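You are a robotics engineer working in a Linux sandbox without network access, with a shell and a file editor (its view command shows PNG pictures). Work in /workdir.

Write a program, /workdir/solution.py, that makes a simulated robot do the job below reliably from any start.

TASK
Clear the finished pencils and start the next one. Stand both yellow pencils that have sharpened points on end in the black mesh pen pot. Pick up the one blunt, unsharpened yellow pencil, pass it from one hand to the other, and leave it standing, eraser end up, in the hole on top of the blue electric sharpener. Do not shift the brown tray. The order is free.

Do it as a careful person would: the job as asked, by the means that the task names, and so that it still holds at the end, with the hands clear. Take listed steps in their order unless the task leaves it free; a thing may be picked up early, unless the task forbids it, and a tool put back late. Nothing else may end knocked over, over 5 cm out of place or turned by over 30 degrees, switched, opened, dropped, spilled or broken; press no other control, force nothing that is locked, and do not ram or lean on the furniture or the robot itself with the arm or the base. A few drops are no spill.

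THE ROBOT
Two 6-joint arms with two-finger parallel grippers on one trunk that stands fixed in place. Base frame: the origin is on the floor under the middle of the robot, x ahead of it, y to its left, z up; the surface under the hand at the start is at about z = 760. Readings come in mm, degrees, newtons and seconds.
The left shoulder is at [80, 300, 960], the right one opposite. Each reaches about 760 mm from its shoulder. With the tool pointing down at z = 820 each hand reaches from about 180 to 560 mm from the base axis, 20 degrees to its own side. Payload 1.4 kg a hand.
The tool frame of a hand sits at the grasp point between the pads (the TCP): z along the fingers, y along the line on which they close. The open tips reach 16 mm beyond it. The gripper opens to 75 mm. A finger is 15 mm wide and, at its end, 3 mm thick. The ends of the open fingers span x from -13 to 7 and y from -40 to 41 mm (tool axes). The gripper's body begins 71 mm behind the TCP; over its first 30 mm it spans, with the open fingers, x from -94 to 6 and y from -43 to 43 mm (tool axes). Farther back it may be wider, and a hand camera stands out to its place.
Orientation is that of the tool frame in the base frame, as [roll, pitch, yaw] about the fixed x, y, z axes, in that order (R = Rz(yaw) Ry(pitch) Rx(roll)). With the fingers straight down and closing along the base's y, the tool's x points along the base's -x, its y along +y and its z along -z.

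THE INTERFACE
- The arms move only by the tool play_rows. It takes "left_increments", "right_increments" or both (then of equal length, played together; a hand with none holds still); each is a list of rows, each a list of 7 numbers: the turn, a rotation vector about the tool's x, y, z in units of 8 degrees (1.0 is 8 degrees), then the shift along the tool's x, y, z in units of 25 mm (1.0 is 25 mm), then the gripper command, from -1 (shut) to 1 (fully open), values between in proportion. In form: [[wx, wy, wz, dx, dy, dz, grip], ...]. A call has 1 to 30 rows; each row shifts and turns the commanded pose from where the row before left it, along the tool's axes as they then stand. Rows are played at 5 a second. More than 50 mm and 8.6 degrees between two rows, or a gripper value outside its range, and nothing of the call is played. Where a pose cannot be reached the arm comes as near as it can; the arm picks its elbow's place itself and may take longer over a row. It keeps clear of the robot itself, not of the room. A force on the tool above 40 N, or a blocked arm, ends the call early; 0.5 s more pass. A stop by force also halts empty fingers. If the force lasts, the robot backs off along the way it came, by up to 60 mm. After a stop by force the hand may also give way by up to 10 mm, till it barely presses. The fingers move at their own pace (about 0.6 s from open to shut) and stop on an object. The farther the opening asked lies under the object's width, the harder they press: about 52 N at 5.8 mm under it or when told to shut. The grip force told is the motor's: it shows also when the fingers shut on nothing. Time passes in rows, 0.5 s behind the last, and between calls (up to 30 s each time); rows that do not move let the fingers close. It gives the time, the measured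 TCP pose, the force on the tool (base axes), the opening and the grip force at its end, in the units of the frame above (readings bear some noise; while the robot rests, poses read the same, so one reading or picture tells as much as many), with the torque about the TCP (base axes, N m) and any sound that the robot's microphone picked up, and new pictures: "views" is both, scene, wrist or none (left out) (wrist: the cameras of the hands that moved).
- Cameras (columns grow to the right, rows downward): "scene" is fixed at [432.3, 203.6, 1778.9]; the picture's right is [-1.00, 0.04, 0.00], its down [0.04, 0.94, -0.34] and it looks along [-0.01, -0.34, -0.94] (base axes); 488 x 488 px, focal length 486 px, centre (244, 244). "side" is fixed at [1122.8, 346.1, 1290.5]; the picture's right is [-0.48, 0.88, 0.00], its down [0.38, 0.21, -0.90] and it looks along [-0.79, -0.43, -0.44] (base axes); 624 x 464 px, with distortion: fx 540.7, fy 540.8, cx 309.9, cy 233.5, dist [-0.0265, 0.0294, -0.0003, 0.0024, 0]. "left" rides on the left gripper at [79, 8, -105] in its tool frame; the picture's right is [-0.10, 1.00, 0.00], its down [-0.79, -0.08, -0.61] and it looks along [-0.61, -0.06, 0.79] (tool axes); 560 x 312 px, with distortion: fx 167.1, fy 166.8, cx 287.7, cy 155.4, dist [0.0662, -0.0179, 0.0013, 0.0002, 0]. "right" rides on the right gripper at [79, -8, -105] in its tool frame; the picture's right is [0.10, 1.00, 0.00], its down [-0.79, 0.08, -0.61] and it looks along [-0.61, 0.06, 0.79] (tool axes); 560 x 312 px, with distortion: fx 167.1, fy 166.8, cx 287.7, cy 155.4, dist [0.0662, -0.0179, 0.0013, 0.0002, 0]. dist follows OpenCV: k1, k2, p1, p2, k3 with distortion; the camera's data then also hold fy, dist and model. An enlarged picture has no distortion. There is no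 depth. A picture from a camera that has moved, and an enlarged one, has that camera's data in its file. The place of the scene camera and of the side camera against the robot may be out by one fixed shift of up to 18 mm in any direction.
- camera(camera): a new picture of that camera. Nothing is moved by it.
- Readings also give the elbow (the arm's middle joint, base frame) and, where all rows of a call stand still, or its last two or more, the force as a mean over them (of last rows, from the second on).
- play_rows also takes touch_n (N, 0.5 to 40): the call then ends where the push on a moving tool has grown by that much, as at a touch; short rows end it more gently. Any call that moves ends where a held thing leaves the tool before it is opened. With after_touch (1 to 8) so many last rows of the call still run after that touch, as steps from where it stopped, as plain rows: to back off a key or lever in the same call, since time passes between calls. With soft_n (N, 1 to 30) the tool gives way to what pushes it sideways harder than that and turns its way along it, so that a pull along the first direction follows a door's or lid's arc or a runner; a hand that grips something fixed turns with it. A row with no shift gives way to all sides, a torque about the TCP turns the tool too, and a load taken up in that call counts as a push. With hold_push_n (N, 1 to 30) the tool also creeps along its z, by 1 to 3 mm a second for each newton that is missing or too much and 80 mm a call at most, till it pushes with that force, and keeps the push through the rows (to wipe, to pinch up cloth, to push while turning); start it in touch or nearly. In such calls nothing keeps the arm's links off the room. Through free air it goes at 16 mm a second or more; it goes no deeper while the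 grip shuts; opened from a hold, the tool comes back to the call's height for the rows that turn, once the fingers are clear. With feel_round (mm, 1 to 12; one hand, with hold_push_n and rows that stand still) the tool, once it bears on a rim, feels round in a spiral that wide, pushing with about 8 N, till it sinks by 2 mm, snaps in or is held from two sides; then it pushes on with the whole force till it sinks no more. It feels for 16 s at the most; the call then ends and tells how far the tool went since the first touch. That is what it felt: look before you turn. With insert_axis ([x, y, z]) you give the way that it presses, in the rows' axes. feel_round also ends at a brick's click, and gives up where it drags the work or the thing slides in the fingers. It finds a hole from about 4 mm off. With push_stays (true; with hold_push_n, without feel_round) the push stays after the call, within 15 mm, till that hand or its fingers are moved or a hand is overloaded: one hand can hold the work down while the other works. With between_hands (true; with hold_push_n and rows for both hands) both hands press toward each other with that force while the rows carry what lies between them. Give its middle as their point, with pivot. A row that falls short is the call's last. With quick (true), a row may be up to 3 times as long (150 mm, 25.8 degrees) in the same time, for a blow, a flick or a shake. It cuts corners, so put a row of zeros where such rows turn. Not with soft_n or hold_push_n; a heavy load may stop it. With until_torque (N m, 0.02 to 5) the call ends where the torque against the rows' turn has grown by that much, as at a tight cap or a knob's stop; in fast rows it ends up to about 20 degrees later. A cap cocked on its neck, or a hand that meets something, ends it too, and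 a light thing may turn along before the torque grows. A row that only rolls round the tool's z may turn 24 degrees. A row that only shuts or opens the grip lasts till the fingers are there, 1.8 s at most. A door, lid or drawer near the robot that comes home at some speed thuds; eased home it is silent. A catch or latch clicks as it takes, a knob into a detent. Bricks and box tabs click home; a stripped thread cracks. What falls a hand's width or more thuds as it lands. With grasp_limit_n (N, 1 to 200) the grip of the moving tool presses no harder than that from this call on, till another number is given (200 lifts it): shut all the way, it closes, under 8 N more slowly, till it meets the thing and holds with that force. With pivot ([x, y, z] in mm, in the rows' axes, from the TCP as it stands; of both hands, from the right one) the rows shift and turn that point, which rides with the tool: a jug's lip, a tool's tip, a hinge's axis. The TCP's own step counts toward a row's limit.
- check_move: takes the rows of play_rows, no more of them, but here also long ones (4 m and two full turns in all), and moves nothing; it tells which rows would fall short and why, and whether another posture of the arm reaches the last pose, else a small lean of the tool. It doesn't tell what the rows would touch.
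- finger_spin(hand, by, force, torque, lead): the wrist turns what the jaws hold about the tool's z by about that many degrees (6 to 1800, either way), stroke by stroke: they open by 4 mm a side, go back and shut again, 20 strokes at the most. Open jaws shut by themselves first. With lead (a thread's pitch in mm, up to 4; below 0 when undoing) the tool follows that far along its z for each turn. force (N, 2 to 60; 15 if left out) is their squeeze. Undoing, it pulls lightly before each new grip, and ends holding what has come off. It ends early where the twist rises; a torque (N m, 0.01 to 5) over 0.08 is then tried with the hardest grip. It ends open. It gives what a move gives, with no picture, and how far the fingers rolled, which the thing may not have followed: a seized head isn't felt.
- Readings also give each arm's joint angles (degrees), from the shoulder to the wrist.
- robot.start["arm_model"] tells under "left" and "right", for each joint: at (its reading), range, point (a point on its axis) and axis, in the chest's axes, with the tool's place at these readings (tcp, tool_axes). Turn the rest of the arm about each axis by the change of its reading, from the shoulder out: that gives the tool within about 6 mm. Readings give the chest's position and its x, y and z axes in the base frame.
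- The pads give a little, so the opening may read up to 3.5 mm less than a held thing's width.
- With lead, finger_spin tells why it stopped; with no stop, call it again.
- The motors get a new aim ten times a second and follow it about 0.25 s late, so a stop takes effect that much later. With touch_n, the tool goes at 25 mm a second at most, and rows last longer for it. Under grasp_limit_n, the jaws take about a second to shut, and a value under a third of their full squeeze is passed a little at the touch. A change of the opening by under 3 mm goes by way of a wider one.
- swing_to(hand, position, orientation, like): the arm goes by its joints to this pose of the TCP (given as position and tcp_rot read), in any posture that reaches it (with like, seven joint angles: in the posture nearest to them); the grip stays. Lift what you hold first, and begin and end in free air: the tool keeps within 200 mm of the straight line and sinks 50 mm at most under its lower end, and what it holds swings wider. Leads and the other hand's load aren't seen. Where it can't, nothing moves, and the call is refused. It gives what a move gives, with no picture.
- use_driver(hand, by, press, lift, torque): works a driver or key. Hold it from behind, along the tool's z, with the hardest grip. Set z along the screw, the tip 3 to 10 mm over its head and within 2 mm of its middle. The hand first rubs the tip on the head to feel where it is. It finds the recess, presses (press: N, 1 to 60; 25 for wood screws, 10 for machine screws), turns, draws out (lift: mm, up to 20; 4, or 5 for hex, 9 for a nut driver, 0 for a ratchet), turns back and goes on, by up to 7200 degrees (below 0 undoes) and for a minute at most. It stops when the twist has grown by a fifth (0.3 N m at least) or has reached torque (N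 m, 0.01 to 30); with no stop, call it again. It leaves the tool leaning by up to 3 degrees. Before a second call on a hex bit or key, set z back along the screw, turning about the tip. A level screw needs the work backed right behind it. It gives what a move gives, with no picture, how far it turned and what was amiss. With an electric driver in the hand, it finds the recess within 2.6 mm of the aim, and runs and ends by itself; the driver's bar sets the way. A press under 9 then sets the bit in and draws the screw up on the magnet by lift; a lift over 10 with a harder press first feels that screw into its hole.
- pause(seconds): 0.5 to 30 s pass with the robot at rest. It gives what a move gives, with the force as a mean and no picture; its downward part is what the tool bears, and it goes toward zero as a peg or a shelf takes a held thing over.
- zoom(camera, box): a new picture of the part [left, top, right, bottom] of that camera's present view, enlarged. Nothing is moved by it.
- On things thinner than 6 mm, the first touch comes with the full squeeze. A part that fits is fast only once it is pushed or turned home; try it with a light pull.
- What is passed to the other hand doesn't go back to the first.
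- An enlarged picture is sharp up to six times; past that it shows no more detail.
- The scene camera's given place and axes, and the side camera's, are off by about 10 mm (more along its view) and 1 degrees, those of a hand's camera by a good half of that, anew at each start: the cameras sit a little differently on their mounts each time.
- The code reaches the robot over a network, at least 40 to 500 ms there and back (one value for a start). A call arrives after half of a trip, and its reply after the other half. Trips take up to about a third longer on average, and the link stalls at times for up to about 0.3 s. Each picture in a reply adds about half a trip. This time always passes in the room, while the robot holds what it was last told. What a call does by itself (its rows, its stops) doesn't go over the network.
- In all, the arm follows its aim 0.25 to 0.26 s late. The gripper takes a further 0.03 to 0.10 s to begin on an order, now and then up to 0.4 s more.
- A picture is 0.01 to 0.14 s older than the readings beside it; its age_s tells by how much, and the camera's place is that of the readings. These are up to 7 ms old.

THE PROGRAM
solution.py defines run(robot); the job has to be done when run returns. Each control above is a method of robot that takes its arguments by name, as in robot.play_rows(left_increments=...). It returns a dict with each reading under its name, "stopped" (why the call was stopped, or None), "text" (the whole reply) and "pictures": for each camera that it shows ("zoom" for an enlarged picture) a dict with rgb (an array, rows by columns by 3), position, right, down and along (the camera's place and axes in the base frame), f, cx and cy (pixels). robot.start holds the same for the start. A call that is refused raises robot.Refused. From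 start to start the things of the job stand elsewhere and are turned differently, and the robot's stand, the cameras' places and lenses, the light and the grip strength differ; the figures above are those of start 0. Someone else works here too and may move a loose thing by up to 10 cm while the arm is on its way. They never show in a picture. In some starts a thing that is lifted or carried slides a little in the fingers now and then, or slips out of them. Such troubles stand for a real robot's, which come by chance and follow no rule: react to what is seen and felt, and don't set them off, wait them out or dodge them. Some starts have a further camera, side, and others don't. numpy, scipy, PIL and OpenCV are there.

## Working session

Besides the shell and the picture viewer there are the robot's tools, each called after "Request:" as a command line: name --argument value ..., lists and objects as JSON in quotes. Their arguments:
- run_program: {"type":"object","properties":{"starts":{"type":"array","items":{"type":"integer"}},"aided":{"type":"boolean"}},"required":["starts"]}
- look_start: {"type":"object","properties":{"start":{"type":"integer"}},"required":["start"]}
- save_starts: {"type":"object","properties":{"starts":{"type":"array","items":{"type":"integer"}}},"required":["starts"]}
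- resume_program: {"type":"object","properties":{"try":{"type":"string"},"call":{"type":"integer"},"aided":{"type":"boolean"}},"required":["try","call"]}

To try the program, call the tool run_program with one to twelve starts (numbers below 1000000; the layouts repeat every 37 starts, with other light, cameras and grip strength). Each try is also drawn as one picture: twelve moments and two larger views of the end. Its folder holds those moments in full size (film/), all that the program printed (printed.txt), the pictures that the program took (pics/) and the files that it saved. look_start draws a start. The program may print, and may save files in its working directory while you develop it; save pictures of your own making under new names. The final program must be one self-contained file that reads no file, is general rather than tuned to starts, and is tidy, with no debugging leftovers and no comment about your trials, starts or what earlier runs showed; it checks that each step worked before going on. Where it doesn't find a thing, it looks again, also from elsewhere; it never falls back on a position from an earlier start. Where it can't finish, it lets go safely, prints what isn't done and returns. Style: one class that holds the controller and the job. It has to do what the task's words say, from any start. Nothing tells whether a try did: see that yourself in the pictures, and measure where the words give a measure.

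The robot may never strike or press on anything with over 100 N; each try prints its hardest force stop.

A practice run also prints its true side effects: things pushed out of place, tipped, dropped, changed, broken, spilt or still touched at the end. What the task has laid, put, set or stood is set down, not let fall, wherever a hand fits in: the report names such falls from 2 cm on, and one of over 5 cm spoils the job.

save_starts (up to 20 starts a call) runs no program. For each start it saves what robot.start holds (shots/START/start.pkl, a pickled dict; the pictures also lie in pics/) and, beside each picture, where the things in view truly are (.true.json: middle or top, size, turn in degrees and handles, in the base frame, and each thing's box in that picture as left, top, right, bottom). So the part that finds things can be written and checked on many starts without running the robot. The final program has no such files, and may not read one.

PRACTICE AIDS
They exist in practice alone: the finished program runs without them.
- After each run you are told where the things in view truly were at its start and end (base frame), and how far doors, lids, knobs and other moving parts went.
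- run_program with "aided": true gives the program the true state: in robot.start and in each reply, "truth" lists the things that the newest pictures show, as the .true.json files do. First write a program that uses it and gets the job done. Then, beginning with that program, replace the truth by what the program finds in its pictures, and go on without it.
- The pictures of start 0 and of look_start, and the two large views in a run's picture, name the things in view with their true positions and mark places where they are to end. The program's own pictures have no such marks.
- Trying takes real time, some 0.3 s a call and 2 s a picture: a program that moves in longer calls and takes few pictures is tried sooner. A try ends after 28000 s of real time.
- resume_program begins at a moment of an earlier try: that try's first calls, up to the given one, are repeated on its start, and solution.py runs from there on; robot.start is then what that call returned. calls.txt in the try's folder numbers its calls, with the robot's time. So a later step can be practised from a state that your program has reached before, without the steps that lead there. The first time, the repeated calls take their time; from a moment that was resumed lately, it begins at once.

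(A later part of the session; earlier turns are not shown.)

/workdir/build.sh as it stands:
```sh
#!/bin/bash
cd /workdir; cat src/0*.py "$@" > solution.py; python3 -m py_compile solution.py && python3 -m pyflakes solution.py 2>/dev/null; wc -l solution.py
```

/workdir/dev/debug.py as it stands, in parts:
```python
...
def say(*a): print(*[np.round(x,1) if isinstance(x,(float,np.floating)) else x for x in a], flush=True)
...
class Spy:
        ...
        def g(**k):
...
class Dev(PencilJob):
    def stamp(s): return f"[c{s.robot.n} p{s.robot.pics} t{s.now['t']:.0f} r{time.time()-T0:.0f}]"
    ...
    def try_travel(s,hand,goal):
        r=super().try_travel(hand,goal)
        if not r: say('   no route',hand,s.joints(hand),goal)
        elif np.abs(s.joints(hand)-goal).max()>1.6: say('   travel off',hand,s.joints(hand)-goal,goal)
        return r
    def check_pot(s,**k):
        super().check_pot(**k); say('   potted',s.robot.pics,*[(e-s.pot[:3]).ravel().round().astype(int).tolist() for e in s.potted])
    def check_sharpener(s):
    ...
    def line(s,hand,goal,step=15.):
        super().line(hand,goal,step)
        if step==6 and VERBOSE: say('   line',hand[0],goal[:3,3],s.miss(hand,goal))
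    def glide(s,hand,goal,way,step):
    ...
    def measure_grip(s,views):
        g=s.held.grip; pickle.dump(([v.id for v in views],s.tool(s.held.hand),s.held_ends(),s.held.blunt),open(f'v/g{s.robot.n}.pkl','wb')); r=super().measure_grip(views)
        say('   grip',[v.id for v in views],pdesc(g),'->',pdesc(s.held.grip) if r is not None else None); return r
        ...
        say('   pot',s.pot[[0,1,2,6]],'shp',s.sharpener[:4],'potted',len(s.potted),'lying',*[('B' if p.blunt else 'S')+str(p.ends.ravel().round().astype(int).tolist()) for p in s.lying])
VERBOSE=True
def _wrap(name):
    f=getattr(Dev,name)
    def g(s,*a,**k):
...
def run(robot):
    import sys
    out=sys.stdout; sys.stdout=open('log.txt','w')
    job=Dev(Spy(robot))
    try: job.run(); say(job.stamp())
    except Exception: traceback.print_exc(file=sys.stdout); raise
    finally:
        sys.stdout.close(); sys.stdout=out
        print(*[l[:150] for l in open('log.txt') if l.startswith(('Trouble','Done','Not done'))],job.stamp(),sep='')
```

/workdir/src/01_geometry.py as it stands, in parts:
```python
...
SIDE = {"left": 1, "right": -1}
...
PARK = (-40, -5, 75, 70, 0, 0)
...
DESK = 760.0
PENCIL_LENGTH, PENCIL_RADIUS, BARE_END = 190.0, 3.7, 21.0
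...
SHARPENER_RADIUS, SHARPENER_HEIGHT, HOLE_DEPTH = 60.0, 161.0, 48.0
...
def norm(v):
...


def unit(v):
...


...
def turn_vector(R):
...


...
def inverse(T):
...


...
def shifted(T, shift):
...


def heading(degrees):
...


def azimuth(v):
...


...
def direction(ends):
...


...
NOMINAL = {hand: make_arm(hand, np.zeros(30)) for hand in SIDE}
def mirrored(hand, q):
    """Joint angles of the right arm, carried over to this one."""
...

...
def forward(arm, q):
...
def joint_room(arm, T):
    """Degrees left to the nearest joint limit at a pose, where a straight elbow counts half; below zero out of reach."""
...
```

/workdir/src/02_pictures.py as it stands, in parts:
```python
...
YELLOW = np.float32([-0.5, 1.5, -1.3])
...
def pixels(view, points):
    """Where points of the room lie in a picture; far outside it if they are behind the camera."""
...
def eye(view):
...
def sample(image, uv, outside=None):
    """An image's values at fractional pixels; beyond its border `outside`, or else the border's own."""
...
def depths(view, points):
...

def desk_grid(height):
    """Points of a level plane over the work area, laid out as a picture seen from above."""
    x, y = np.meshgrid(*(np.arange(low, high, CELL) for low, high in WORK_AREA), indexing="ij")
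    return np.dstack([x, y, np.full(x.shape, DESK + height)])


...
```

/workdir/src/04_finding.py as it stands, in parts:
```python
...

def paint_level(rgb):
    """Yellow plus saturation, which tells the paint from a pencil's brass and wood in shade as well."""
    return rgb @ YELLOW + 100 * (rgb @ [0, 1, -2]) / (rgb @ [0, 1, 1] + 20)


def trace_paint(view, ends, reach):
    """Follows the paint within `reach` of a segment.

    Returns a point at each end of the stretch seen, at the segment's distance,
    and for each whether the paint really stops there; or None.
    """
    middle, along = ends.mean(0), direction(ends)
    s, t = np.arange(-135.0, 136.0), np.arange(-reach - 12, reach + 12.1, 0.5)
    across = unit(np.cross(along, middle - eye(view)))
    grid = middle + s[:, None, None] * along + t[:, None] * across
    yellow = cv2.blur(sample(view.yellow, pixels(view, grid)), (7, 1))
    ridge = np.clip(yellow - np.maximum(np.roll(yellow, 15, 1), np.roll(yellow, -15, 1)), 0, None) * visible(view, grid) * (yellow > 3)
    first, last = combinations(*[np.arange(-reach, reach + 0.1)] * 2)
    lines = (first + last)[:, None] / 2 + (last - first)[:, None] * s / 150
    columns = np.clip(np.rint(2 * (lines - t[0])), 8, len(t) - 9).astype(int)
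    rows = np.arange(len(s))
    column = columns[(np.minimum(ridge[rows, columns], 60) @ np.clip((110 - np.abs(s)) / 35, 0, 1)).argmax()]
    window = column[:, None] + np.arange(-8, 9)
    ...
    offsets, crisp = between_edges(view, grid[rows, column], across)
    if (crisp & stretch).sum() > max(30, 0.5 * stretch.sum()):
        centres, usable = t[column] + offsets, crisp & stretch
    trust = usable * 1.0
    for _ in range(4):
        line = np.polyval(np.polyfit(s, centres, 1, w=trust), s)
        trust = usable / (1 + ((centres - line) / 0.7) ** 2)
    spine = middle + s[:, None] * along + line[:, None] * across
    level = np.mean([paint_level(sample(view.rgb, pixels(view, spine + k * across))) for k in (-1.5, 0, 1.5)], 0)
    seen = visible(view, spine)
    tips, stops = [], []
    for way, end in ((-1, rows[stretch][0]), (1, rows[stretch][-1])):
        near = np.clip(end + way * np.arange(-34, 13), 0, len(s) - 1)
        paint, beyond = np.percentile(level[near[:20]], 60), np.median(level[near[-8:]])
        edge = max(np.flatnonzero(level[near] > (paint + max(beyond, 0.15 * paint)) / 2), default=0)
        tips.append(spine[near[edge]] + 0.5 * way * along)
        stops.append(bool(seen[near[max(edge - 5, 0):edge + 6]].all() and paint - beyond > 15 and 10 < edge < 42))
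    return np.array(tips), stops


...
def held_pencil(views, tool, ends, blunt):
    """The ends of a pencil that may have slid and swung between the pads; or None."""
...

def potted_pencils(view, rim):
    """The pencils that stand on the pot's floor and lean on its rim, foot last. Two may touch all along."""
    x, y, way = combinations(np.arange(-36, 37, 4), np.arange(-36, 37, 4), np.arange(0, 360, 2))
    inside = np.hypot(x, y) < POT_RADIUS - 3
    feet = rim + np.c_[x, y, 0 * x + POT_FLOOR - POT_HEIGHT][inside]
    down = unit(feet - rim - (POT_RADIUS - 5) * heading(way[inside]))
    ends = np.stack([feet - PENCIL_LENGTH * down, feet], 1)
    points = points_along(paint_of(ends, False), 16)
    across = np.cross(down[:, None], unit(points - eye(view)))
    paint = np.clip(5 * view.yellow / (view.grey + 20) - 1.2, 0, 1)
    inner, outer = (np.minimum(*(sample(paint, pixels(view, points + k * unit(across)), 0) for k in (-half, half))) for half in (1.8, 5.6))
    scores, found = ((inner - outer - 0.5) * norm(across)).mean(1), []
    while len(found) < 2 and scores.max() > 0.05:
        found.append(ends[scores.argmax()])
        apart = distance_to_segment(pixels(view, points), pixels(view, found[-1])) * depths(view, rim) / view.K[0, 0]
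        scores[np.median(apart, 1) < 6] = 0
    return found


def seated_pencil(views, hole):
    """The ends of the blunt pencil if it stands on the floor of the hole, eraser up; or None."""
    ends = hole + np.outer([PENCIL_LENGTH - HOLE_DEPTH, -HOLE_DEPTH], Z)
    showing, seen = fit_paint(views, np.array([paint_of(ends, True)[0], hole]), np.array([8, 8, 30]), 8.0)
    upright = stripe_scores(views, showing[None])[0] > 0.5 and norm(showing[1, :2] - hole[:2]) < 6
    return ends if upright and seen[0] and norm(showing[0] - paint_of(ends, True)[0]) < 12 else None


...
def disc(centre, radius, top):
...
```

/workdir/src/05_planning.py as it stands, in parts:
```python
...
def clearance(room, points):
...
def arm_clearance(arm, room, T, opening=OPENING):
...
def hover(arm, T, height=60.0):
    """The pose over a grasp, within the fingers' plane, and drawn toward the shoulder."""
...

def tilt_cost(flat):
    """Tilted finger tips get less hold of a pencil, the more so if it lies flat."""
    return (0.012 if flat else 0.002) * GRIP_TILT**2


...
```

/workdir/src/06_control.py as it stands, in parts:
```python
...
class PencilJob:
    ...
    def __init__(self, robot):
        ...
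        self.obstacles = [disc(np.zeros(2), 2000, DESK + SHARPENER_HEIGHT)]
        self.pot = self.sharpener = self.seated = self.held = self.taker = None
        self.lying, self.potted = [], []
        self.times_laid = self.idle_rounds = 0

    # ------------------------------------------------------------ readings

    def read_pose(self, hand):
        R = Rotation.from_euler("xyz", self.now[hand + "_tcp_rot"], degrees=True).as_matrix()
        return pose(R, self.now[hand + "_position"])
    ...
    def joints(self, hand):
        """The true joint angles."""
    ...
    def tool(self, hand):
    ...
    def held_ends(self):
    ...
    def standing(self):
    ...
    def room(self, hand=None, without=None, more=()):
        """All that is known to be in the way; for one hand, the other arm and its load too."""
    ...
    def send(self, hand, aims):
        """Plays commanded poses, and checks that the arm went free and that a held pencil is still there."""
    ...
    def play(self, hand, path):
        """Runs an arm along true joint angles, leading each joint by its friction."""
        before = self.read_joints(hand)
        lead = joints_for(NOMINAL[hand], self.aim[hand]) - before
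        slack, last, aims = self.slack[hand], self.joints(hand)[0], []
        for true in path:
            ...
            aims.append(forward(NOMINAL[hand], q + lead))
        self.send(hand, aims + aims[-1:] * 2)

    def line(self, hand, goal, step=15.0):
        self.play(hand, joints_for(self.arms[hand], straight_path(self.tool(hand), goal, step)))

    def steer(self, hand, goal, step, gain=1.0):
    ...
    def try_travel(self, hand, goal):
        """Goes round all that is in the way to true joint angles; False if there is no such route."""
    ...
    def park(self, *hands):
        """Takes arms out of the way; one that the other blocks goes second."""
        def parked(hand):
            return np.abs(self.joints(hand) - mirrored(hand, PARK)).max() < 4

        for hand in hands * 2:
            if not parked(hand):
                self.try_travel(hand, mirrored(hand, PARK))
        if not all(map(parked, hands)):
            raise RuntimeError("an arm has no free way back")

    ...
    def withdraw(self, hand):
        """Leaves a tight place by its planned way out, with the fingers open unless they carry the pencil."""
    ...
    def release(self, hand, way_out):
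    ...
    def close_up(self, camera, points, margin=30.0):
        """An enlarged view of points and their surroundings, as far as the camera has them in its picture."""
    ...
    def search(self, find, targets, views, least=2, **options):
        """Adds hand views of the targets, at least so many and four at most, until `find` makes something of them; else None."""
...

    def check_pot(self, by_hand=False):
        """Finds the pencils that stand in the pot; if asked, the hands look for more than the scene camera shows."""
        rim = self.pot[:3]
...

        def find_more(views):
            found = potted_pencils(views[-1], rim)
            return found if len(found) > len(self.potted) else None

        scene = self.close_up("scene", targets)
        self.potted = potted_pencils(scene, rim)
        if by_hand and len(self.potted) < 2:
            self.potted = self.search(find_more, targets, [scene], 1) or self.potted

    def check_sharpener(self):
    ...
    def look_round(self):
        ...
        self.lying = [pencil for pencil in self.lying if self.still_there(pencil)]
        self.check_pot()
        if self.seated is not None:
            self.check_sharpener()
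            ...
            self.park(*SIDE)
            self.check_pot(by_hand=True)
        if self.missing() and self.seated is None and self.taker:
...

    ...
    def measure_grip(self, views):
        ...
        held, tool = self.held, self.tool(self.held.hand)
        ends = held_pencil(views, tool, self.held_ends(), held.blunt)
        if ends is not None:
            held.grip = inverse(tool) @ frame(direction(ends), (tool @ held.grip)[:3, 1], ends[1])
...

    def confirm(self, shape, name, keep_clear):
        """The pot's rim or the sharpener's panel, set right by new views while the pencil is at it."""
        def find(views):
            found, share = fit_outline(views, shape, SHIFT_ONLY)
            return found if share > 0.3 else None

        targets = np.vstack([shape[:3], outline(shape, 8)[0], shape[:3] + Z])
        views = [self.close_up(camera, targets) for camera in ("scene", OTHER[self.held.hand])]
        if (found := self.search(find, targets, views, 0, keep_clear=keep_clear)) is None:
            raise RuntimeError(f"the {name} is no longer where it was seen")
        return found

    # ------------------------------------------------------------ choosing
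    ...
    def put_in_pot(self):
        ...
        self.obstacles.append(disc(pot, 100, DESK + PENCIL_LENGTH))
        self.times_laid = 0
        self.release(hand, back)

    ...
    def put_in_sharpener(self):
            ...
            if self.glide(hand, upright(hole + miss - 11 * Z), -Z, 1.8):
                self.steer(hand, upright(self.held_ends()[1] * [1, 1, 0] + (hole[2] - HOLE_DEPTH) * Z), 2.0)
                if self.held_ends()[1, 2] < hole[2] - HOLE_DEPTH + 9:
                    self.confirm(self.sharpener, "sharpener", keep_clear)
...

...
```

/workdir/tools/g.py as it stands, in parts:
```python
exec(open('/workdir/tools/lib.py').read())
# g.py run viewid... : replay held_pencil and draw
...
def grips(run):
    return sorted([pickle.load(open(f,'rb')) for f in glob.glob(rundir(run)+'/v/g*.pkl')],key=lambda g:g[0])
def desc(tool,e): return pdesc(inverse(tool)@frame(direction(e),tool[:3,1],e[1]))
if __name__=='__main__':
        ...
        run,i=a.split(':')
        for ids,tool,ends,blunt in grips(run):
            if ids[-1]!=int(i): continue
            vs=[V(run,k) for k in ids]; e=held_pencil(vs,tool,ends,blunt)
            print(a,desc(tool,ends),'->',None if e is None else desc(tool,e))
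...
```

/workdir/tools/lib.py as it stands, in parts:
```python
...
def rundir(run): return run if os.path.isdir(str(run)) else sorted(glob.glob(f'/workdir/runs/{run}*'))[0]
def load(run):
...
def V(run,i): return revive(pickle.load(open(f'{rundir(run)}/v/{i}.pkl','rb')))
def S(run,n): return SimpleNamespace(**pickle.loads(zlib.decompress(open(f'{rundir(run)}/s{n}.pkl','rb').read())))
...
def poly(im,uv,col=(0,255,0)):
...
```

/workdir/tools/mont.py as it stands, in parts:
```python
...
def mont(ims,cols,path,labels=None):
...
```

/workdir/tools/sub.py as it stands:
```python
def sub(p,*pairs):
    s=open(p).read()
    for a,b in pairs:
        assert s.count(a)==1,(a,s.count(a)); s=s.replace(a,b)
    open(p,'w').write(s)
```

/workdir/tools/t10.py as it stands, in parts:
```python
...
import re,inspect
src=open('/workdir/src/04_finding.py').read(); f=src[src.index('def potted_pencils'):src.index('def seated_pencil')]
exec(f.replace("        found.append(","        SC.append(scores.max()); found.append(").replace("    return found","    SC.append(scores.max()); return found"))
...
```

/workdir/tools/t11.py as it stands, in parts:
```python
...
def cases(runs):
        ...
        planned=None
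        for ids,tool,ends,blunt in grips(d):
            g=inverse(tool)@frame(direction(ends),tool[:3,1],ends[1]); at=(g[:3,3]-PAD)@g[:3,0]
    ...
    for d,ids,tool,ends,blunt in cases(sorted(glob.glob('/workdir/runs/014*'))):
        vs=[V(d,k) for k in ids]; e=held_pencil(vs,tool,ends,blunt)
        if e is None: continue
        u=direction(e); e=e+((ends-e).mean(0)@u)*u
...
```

```bash
cd /workdir; python3 - <<'E'
exec(open('tools/sub.py').read())
s=open('src/04_finding.py').read()
a=s.index('def paint_level'); b=s.index('def trace_paint'); open('src/04_finding.py','w').write(s[:a]+s[b:])
sub('src/04_finding.py',
('''    level = np.mean([paint_level(sample(view.rgb, pixels(view, spine + k * across))) for k in (-1.5, 0, 1.5)], 0)
''','''    colour = np.mean([sample(view.rgb, pixels(view, spine + k * across)) for k in (-1.5, 0, 1.5)], 0)
    yellow, saturation = colour @ YELLOW, colour @ [0, 1, -2] / (colour @ [0, 1, 1] + 20)
'''),
('''        paint, beyond = np.percentile(level[near[:20]], 60), np.median(level[near[-8:]])
        edge = max(np.flatnonzero(level[near] > (paint + max(beyond, 0.15 * paint)) / 2), default=0)
''','''        pale = saturation[near] < np.median(saturation[near[:20]]) - 0.3
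        level = np.where(pale, np.minimum(yellow[near], 0), yellow[near])
        paint, beyond = np.percentile(level[:20], 60), np.median(level[-8:])
        edge = max(np.flatnonzero(level > (paint + max(beyond, 0.15 * paint)) / 2), default=0)
'''))
E
(OMP_NUM_THREADS=1 python3 tools/t2.py | cut -c1-150 > view/old.txt) & OMP_NUM_THREADS=1 python3 tools/t11.py ev 014; wait; cat view/old.txt;  python3 tools/g.py 014_start108:61 014_start108:81 014_start109:71 014_start105:61
```

```text
105 [46, 47] 0 [6.8 2.4]
105 [60, 61] 0 [ 0.1 11.2]
107 [81, 82] 0 [7.2 4.3]
107 [83, 84] 0 [6.9 3.6]
108 [46, 47] 0 [5.2 0.3]
108 [60, 61] 0 [13.7  6.7]
108 [62, 63] 0 [13.4  6.6]
108 [80, 81] None
109 [70, 71] 0 [12.4  7.9]
109 [72, 73] 0 [12.9 10.3]
109 [72, 73, 74] 0 [5.5 2.9]
109 [75, 76] 0 [6.  3.8]
112 [70, 71] 0 [5.8 2.4]
61 [2.1 3.2] [3.8 2.1]
== 2 3 unsha 1 1 [-2.2  4.5 -0.5] 0.01 0.61 | sharp 0 -1 [ 1.1  4.4 -1.3] 0.24 0.53 | sharp 0 1 [ 0.6  2.2 -0.3] 0.14 0.18 | 6
== 6 3 unsha 1 1 [-7.5 -6.2  1.2] 0.01 0.57 | sharp 0 -1 [-2.8 -6.   0.8] 0.21 0.57 | sharp 0 1 [-5.1 -4.2 -0.3] 0.08 0.15 | 6
== 10 3 unsha 1 1 [-0.6  1.9  2.8] 0.00 0.45 | sharp 0 -1 [2.8 1.8 2.2] 0.12 0.50 | sharp 0 -1 [ 0.8  2.1 -0.3] 0.06 0.26 | 6
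== 11 3 unsha 1 1 [-7.4  2.2  3.3] 0.02 0.54 | sharp 0 -1 [-2.6  2.6  3.3] 0.10 0.50 | sharp 0 -1 [-2.8  1.8 -0.3] 0.04 0.67 | 6
== 16 3 unsha 1 1 [-6.1 -0.8  5.4] 0.00 0.56 | sharp 0 -1 [-1.7 -0.7  4.7] 0.11 0.54 | sharp 0 -1 [-2.  -2.4  3.5] 0.06 0.20 | 5
== 22 3 unsha 1 1 [-5.6  2.5  2.2] 0.01 0.59 | sharp 0 -1 [-2.   2.5  1.9] 0.21 0.59 | sharp 0 -1 [-3.5  1.6 -0.3] 0.13 0.64 | 5
== 23 3 unsha 1 1 [-4.5  1.9  3.1] 0.01 0.60 | sharp 0 -1 [-0.4  2.1  3. ] 0.31 0.58 | sharp 0 -1 [-0.4  1.9 -0.3] 0.10 0.18 | 5
== 31 3 unsha 1 1 [-2.3 -0.2  4.7] 0.01 0.59 | sharp 0 -1 [0.9 0.2 4.4] 0.23 0.60 | sharp 0 -1 [ 1.  -0.2  2.8] 0.12 0.24 | 4
014_start108:61 at135.0 ang156.0 y[0. 0.] dep-2.4 -> at148.8 ang152.9 y[-3.5  2.9] dep1.1
    60 scene [50.5  0.5] [False, True]
    61 left [98.5 50.5] [False, True]
014_start108:81 at155.0 ang24.0 y[-0. -0.] dep2.4 -> None
    81 right [23.  9.] [False, False]
014_start109:71 at155.0 ang-0.0 y[0. 0.] dep4.3 -> at167.8 ang2.8 y[-2.  5.] dep2.3
    70 scene [108.5  11.5] [True, True]
    71 right [30.5  0.5] [False, True]
014_start105:61 at135.0 ang148.0 y[0. 0.] dep-3.1 -> at135.9 ang142.8 y[-0.  -0.3] dep-2.0
    60 scene [103.5 -20.5] [False, True]
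    61 left [48.5 51.5] [False, False]
```

View /workdir/view/a.png

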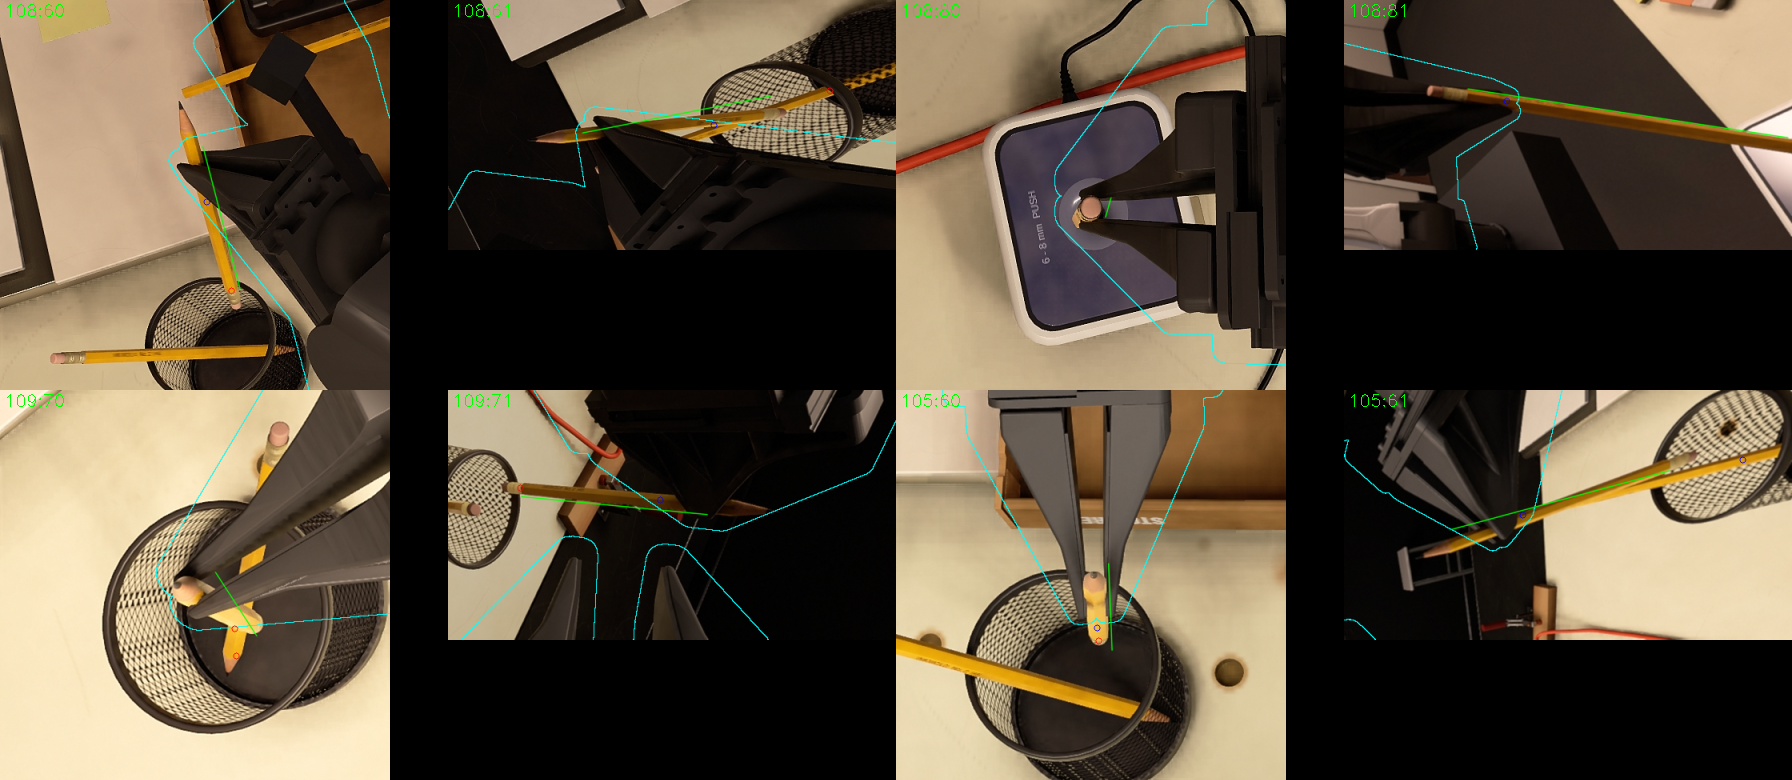

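```bash
cd /workdir; python3 - <<'E'
exec(open('tools/sub.py').read())
sub('src/02_pictures.py',
('''def desk_grid(height):''','''def hiding(view, pencils):
    """A view in which these pencils count as hidden, so that they aren't taken for another."""
    free = view.free.copy()
    for points in (points_along(ends, 20) for ends in pencils):
        if len(points := points[depths(view, points) > 50]):
            width = int(14 * view.K[0, 0] / np.median(depths(view, points))) + 1
            cv2.polylines(free, [pixels(view, points).astype(np.int32)], False, 0, width)
    return SimpleNamespace(**vars(view) | dict(free=free))


def desk_grid(height):'''))
sub('src/04_finding.py',
('''    across = unit(np.cross(along, middle - eye(view)))
    grid =''','''    across = np.cross(along, unit(middle - eye(view)))
    if norm(across) < 0.35:
        return None
    across = unit(across)
    grid ='''))
sub('src/05_planning.py',
('''def tilt_cost(flat):''','''def plan_drawing_out(arm, room, T, ends):
    """The pose, a little higher than a grasp, that takes a flat pencil from under all that may overhang it."""
    shifts = np.arange(0, 121, 5)[:, None, None] * heading(azimuth(direction(ends)) + np.arange(0, 360, 15)) + 5 * Z
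    poses, gaps = shifted(T, shifts), clearance(room, points_along(ends, 30) + shifts[..., None, :]).min(-1)
    arm_gaps = arm_clearance(arm, room, poses)
    free = (gaps > gaps[0] - 3) & (arm_gaps > np.minimum(arm_gaps[0] - 1, 8))
    free &= (joint_room(arm, poses) > 1) & (joint_room(arm, hover(arm, poses)) > 1)
    merit = np.where(np.logical_and.accumulate(free), np.minimum(gaps, 20) - 0.05 * norm(shifts), -np.inf)
    return poses.reshape(-1, 4, 4)[merit.argmax()]


def tilt_cost(flat):'''))
sub('src/06_control.py',
('''        """Runs an arm along true joint angles, leading each joint by its friction."""''',
'''        """Runs an arm along true joint angles, leading each joint by its friction.

        If it ends far off, the robot has changed the commanded pose on the way, and the aim is set right.
        """'''),
('''        self.send(hand, aims + aims[-1:] * 2)
''','''        self.send(hand, aims + aims[-1:] * 2)
        miss = inverse(forward(NOMINAL[hand], before)) @ self.read_pose(hand)
        if norm(miss[:3, 3]) > 5 or norm(turn_vector(miss[:3, :3])) > 1.5:
            self.aim[hand] = self.aim[hand] @ miss
'''),
('''        def parked(hand):
            return np.abs(self.joints(hand) - mirrored(hand, PARK)).max() < 4

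        for hand in hands * 2:
            if not parked(hand):
                self.try_travel(hand, mirrored(hand, PARK))
        if not all(map(parked, hands)):
''','''        def off(hand):
            return np.abs(self.joints(hand) - mirrored(hand, PARK)).max()

        for hand in hands * 2:
            if off(hand) > 4:
                self.try_travel(hand, mirrored(hand, PARK))
        if max(map(off, hands)) > 15:
'''),
('''        ends = held_pencil(views, tool, self.held_ends(), held.blunt)
''','''        others = [pencil.ends for pencil in self.lying] + self.standing()
        ends = held_pencil([hiding(view, others) for view in views], tool, self.held_ends(), held.blunt)
'''),
('''            self.taker = None
        self.withdraw(hand)
''','''            self.taker = None
        if flat:
            clear = plan_drawing_out(arm, self.room(), self.tool(hand), ends)
            self.line(hand, shifted(self.tool(hand), 5 * Z))
            self.line(hand, clear, 6.0)
            self.way_out[hand] = hover(arm, clear, 55)
        self.withdraw(hand)
'''),
('''(hole[2] - HOLE_DEPTH) * Z), 2.0)
                if self.held_ends()[1, 2] < hole[2] - HOLE_DEPTH + 9:''','''(hole[2] - HOLE_DEPTH + 6) * Z), 2.0)
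                if self.held_ends()[1, 2] < hole[2] - HOLE_DEPTH + 13:'''),
)
sub('dev/debug.py',
("    def check_pot(s","""    def play(s,hand,path):
        super().play(hand,path); T=forward(s.arms[hand],path[-1]); A=s.tool(hand)
        e=norm(A[:3,3]-T[:3,3]),norm(turn_vector(A[:3,:3]@T[:3,:3].T)); MISSES.append(e)
        if e[0]>5 or e[1]>1.5: say('   play off',s.robot.n,hand,s.miss(hand,T),path[-1],'elbow min',path[:,2].min(),s.now['text'][:60].replace('\\n',' '))
    def check_pot(s"""),
("VERBOSE=True\n","VERBOSE=True; MISSES=[]\n"),
("job.run(); say(job.stamp())","job.run(); say(job.stamp(),'misses',np.percentile(MISSES,[50,90],axis=0).ravel())"),
("        elif np.abs(s.joints(hand)-goal).max()>1.6: say('   travel off',hand,s.joints(hand)-goal,goal)\n",""),
("s.held_ends(),s.held.blunt),open","s.held_ends(),s.held.blunt,[p.ends for p in s.lying]+s.standing()),open"),
("if step==6 and VERBOSE","if step==6 and VERBOSE and goal[2,3]>800"),
)
sub('tools/g.py',("    return sorted([pickle.load(open(f,'rb')) for f","    return sorted([(pickle.load(open(f,'rb'))+(None,))[:5] for f"),
("for ids,tool,ends,blunt in grips(run)","for ids,tool,ends,blunt,oth in grips(run)"),
("vs=[V(run,k) for k in ids]; e=","vs=[hiding(V(run,k),others(run,ids[0]) if oth is None else oth) for k in ids]; e="),
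("def desc(","""def others(run,i):
    d=rundir(run); s=[s for s in (S(d,n) for n in sorted(int(x[len(d)+2:-4]) for x in glob.glob(d+'/s*.pkl'))) if s.pics<i][-1]
    return [p.ends for p in s.lying]+s.potted
def desc("""))
sub('tools/t11.py',("for ids,tool,ends,blunt in grips(d)","for ids,tool,ends,blunt,oth in grips(d)"),
("vs=[V(d,k) for k in ids]; e=held_pencil(vs,tool,ends,blunt)\n        if e is None: print","o=others(d,ids[0]); vs=[hiding(V(d,k),o) for k in ids]; e=held_pencil(vs,tool,ends,blunt)\n        if e is None: print"))
E
OMP_NUM_THREADS=1 python3 tools/t11.py ev 014 &
grep -h -E '^   potted' runs/014_start107/log.txt
cat > tools/t10.py <<'E'
exec(open('/workdir/tools/lib.py').read())
import re,inspect
src=open('/workdir/src/04_finding.py').read(); f=src[src.index('def potted_pencils'):src.index('def seated_pencil')]
exec(f.replace("        found.append(","        SC.append(scores.max()); found.append(").replace("    return found","    SC.append(scores.max()); return found"))
ims=[];lab=[]
for a in sys.argv[1:]:
    run,ids=a.split(':'); d=rundir(run)
    snaps=sorted(int(x[len(d)+2:-4]) for x in glob.glob(d+'/s*.pkl'))
    pot=S(d,snaps[1]).pot
    for i in ids.split(','):
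        v=V(d,i); SC=[]; r=potted_pencils(v,pot[:3])
        print(run,i,v.camera,len(r),np.round(SC,2).tolist(),*[(e-pot[:3]).ravel().round().astype(int).tolist() for e in r])
        im=v.rgb.copy()
        for e in r: poly(im,pixels(v,e),(0,0,255))
        k=400/max(im.shape); ims.append(cv2.resize(im,None,fx=k,fy=k,interpolation=cv2.INTER_AREA)); lab.append(f'{run[-3:]}:{i}')
mont(ims,4,'/workdir/view/a.png',lab)
E
OMP_NUM_THREADS=1 python3 tools/t10.py 014_start107:97,127 014_start110:82,127; wait
```

```text
   potted 40
   potted 54
   potted 68 [-69, -45, 57, 28, 24, -91]
   potted 78 [-69, -45, 57, 28, 24, -91]
   potted 97 [-68, -47, 57, 28, 24, -91]
   potted 127 [-54, -62, 57, 28, 24, -91] [-72, 15, 82, 8, 12, -91]
   potted 144 [-68, -47, 57, 28, 24, -91]
   potted 172 [-53, -63, 57, 28, 24, -91] [-75, 25, 74, 16, 0, -91]
014_start107 97 scene 1 [0.22, 0.0] [-68, -47, 57, 28, 24, -91]
014_start107 127 right 2 [0.23, 0.1, 0.0] [-58, -56, 61, 36, 8, -91] [-75, 25, 74, 16, 0, -91]
014_start110 82 scene 1 [0.1, 0.0] [-78, 15, 73, 16, -4, -91]
014_start110 127 right 2 [0.26, 0.09, 0.0] [-76, 6, 75, 16, 20, -91] [-52, 53, 79, 16, 4, -91]
105 [46, 47] 0 [6.8 2.4]
105 [60, 61] None
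107 [81, 82] 0 [5.7 3.8]
107 [83, 84] 0 [5.6 3.3]
108 [46, 47] 0 [5.2 0.3]
108 [60, 61] 0 [6.7 2.2]
108 [62, 63] 0 [14.9  5.6]
108 [80, 81] None
109 [72, 73] None
112 [70, 71] 0 [5.3 2.5]
59 [1.5 2.6] [2.9 1.4]
```

View /workdir/view/a.png

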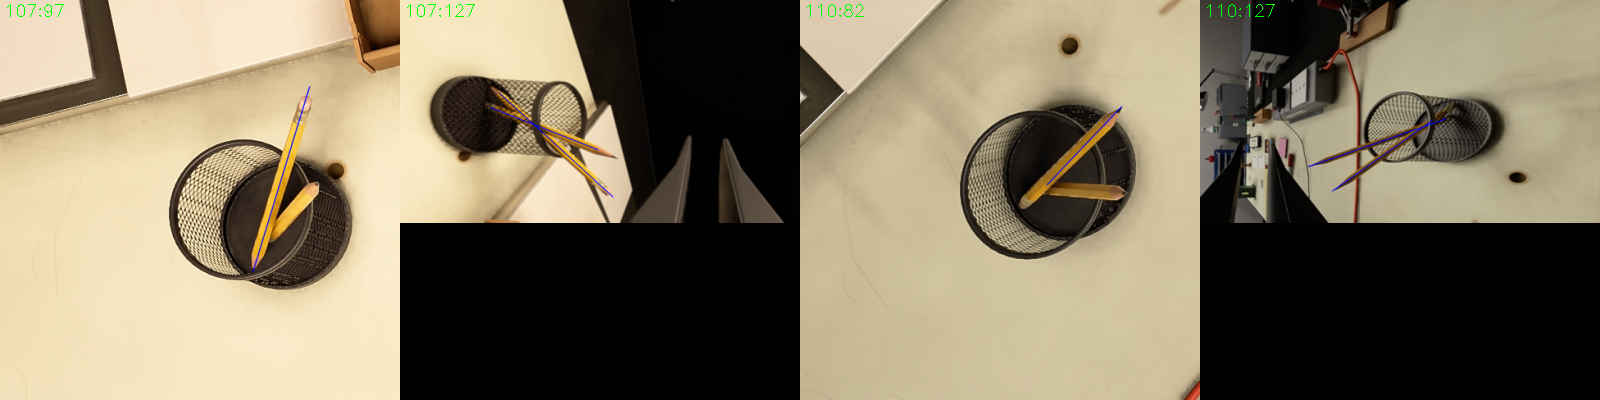

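```bash
cd /workdir; python3 - <<'E'
exec(open('tools/sub.py').read())
sub('src/06_control.py',
('''    def check_pot(self, by_hand=False):
        """Finds the pencils that stand in the pot; if asked, the hands look for more than the scene camera shows."""''',
'''    def check_pot(self, expected):
        """Finds the pencils that stand in the pot; the hands look too if the scene camera shows fewer than expected."""'''),
('''        def find_more(views):
            found = potted_pencils(views[-1], rim)
            return found if len(found) > len(self.potted) else None

        scene = self.close_up("scene", targets)
        self.potted = potted_pencils(scene, rim)
        if by_hand and len(self.potted) < 2:
            self.potted = self.search(find_more, targets, [scene], 1) or self.potted
''','''        def find(views):
            self.potted = max(self.potted, potted_pencils(views[-1], rim), key=len)
            return self.potted if len(self.potted) >= min(expected, 2) else None

        self.potted = []
        self.obstacles.append(disc(rim, 100, DESK + PENCIL_LENGTH))
        self.search(find, targets, [self.close_up("scene", targets)], 0)
        self.park(*SIDE)
        self.obstacles.pop()
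'''),
("        self.check_pot()\n        if self.seated","        self.check_pot(len(self.potted))\n        if self.seated"),
("self.check_pot(by_hand=True)","self.check_pot(len(self.potted) + 1)"),
('''        self.times_laid = 0
        self.release(hand, back)''','''        self.potted.append(self.held_ends())
        self.times_laid = 0
        self.release(hand, back)'''),
)
sub('dev/debug.py',("    def check_pot(s,**k):\n        super().check_pot(**k);","    def check_pot(s,k):\n        super().check_pot(k);"))
E
./build.sh dev/debug.py
```

```text
1860 solution.py
```

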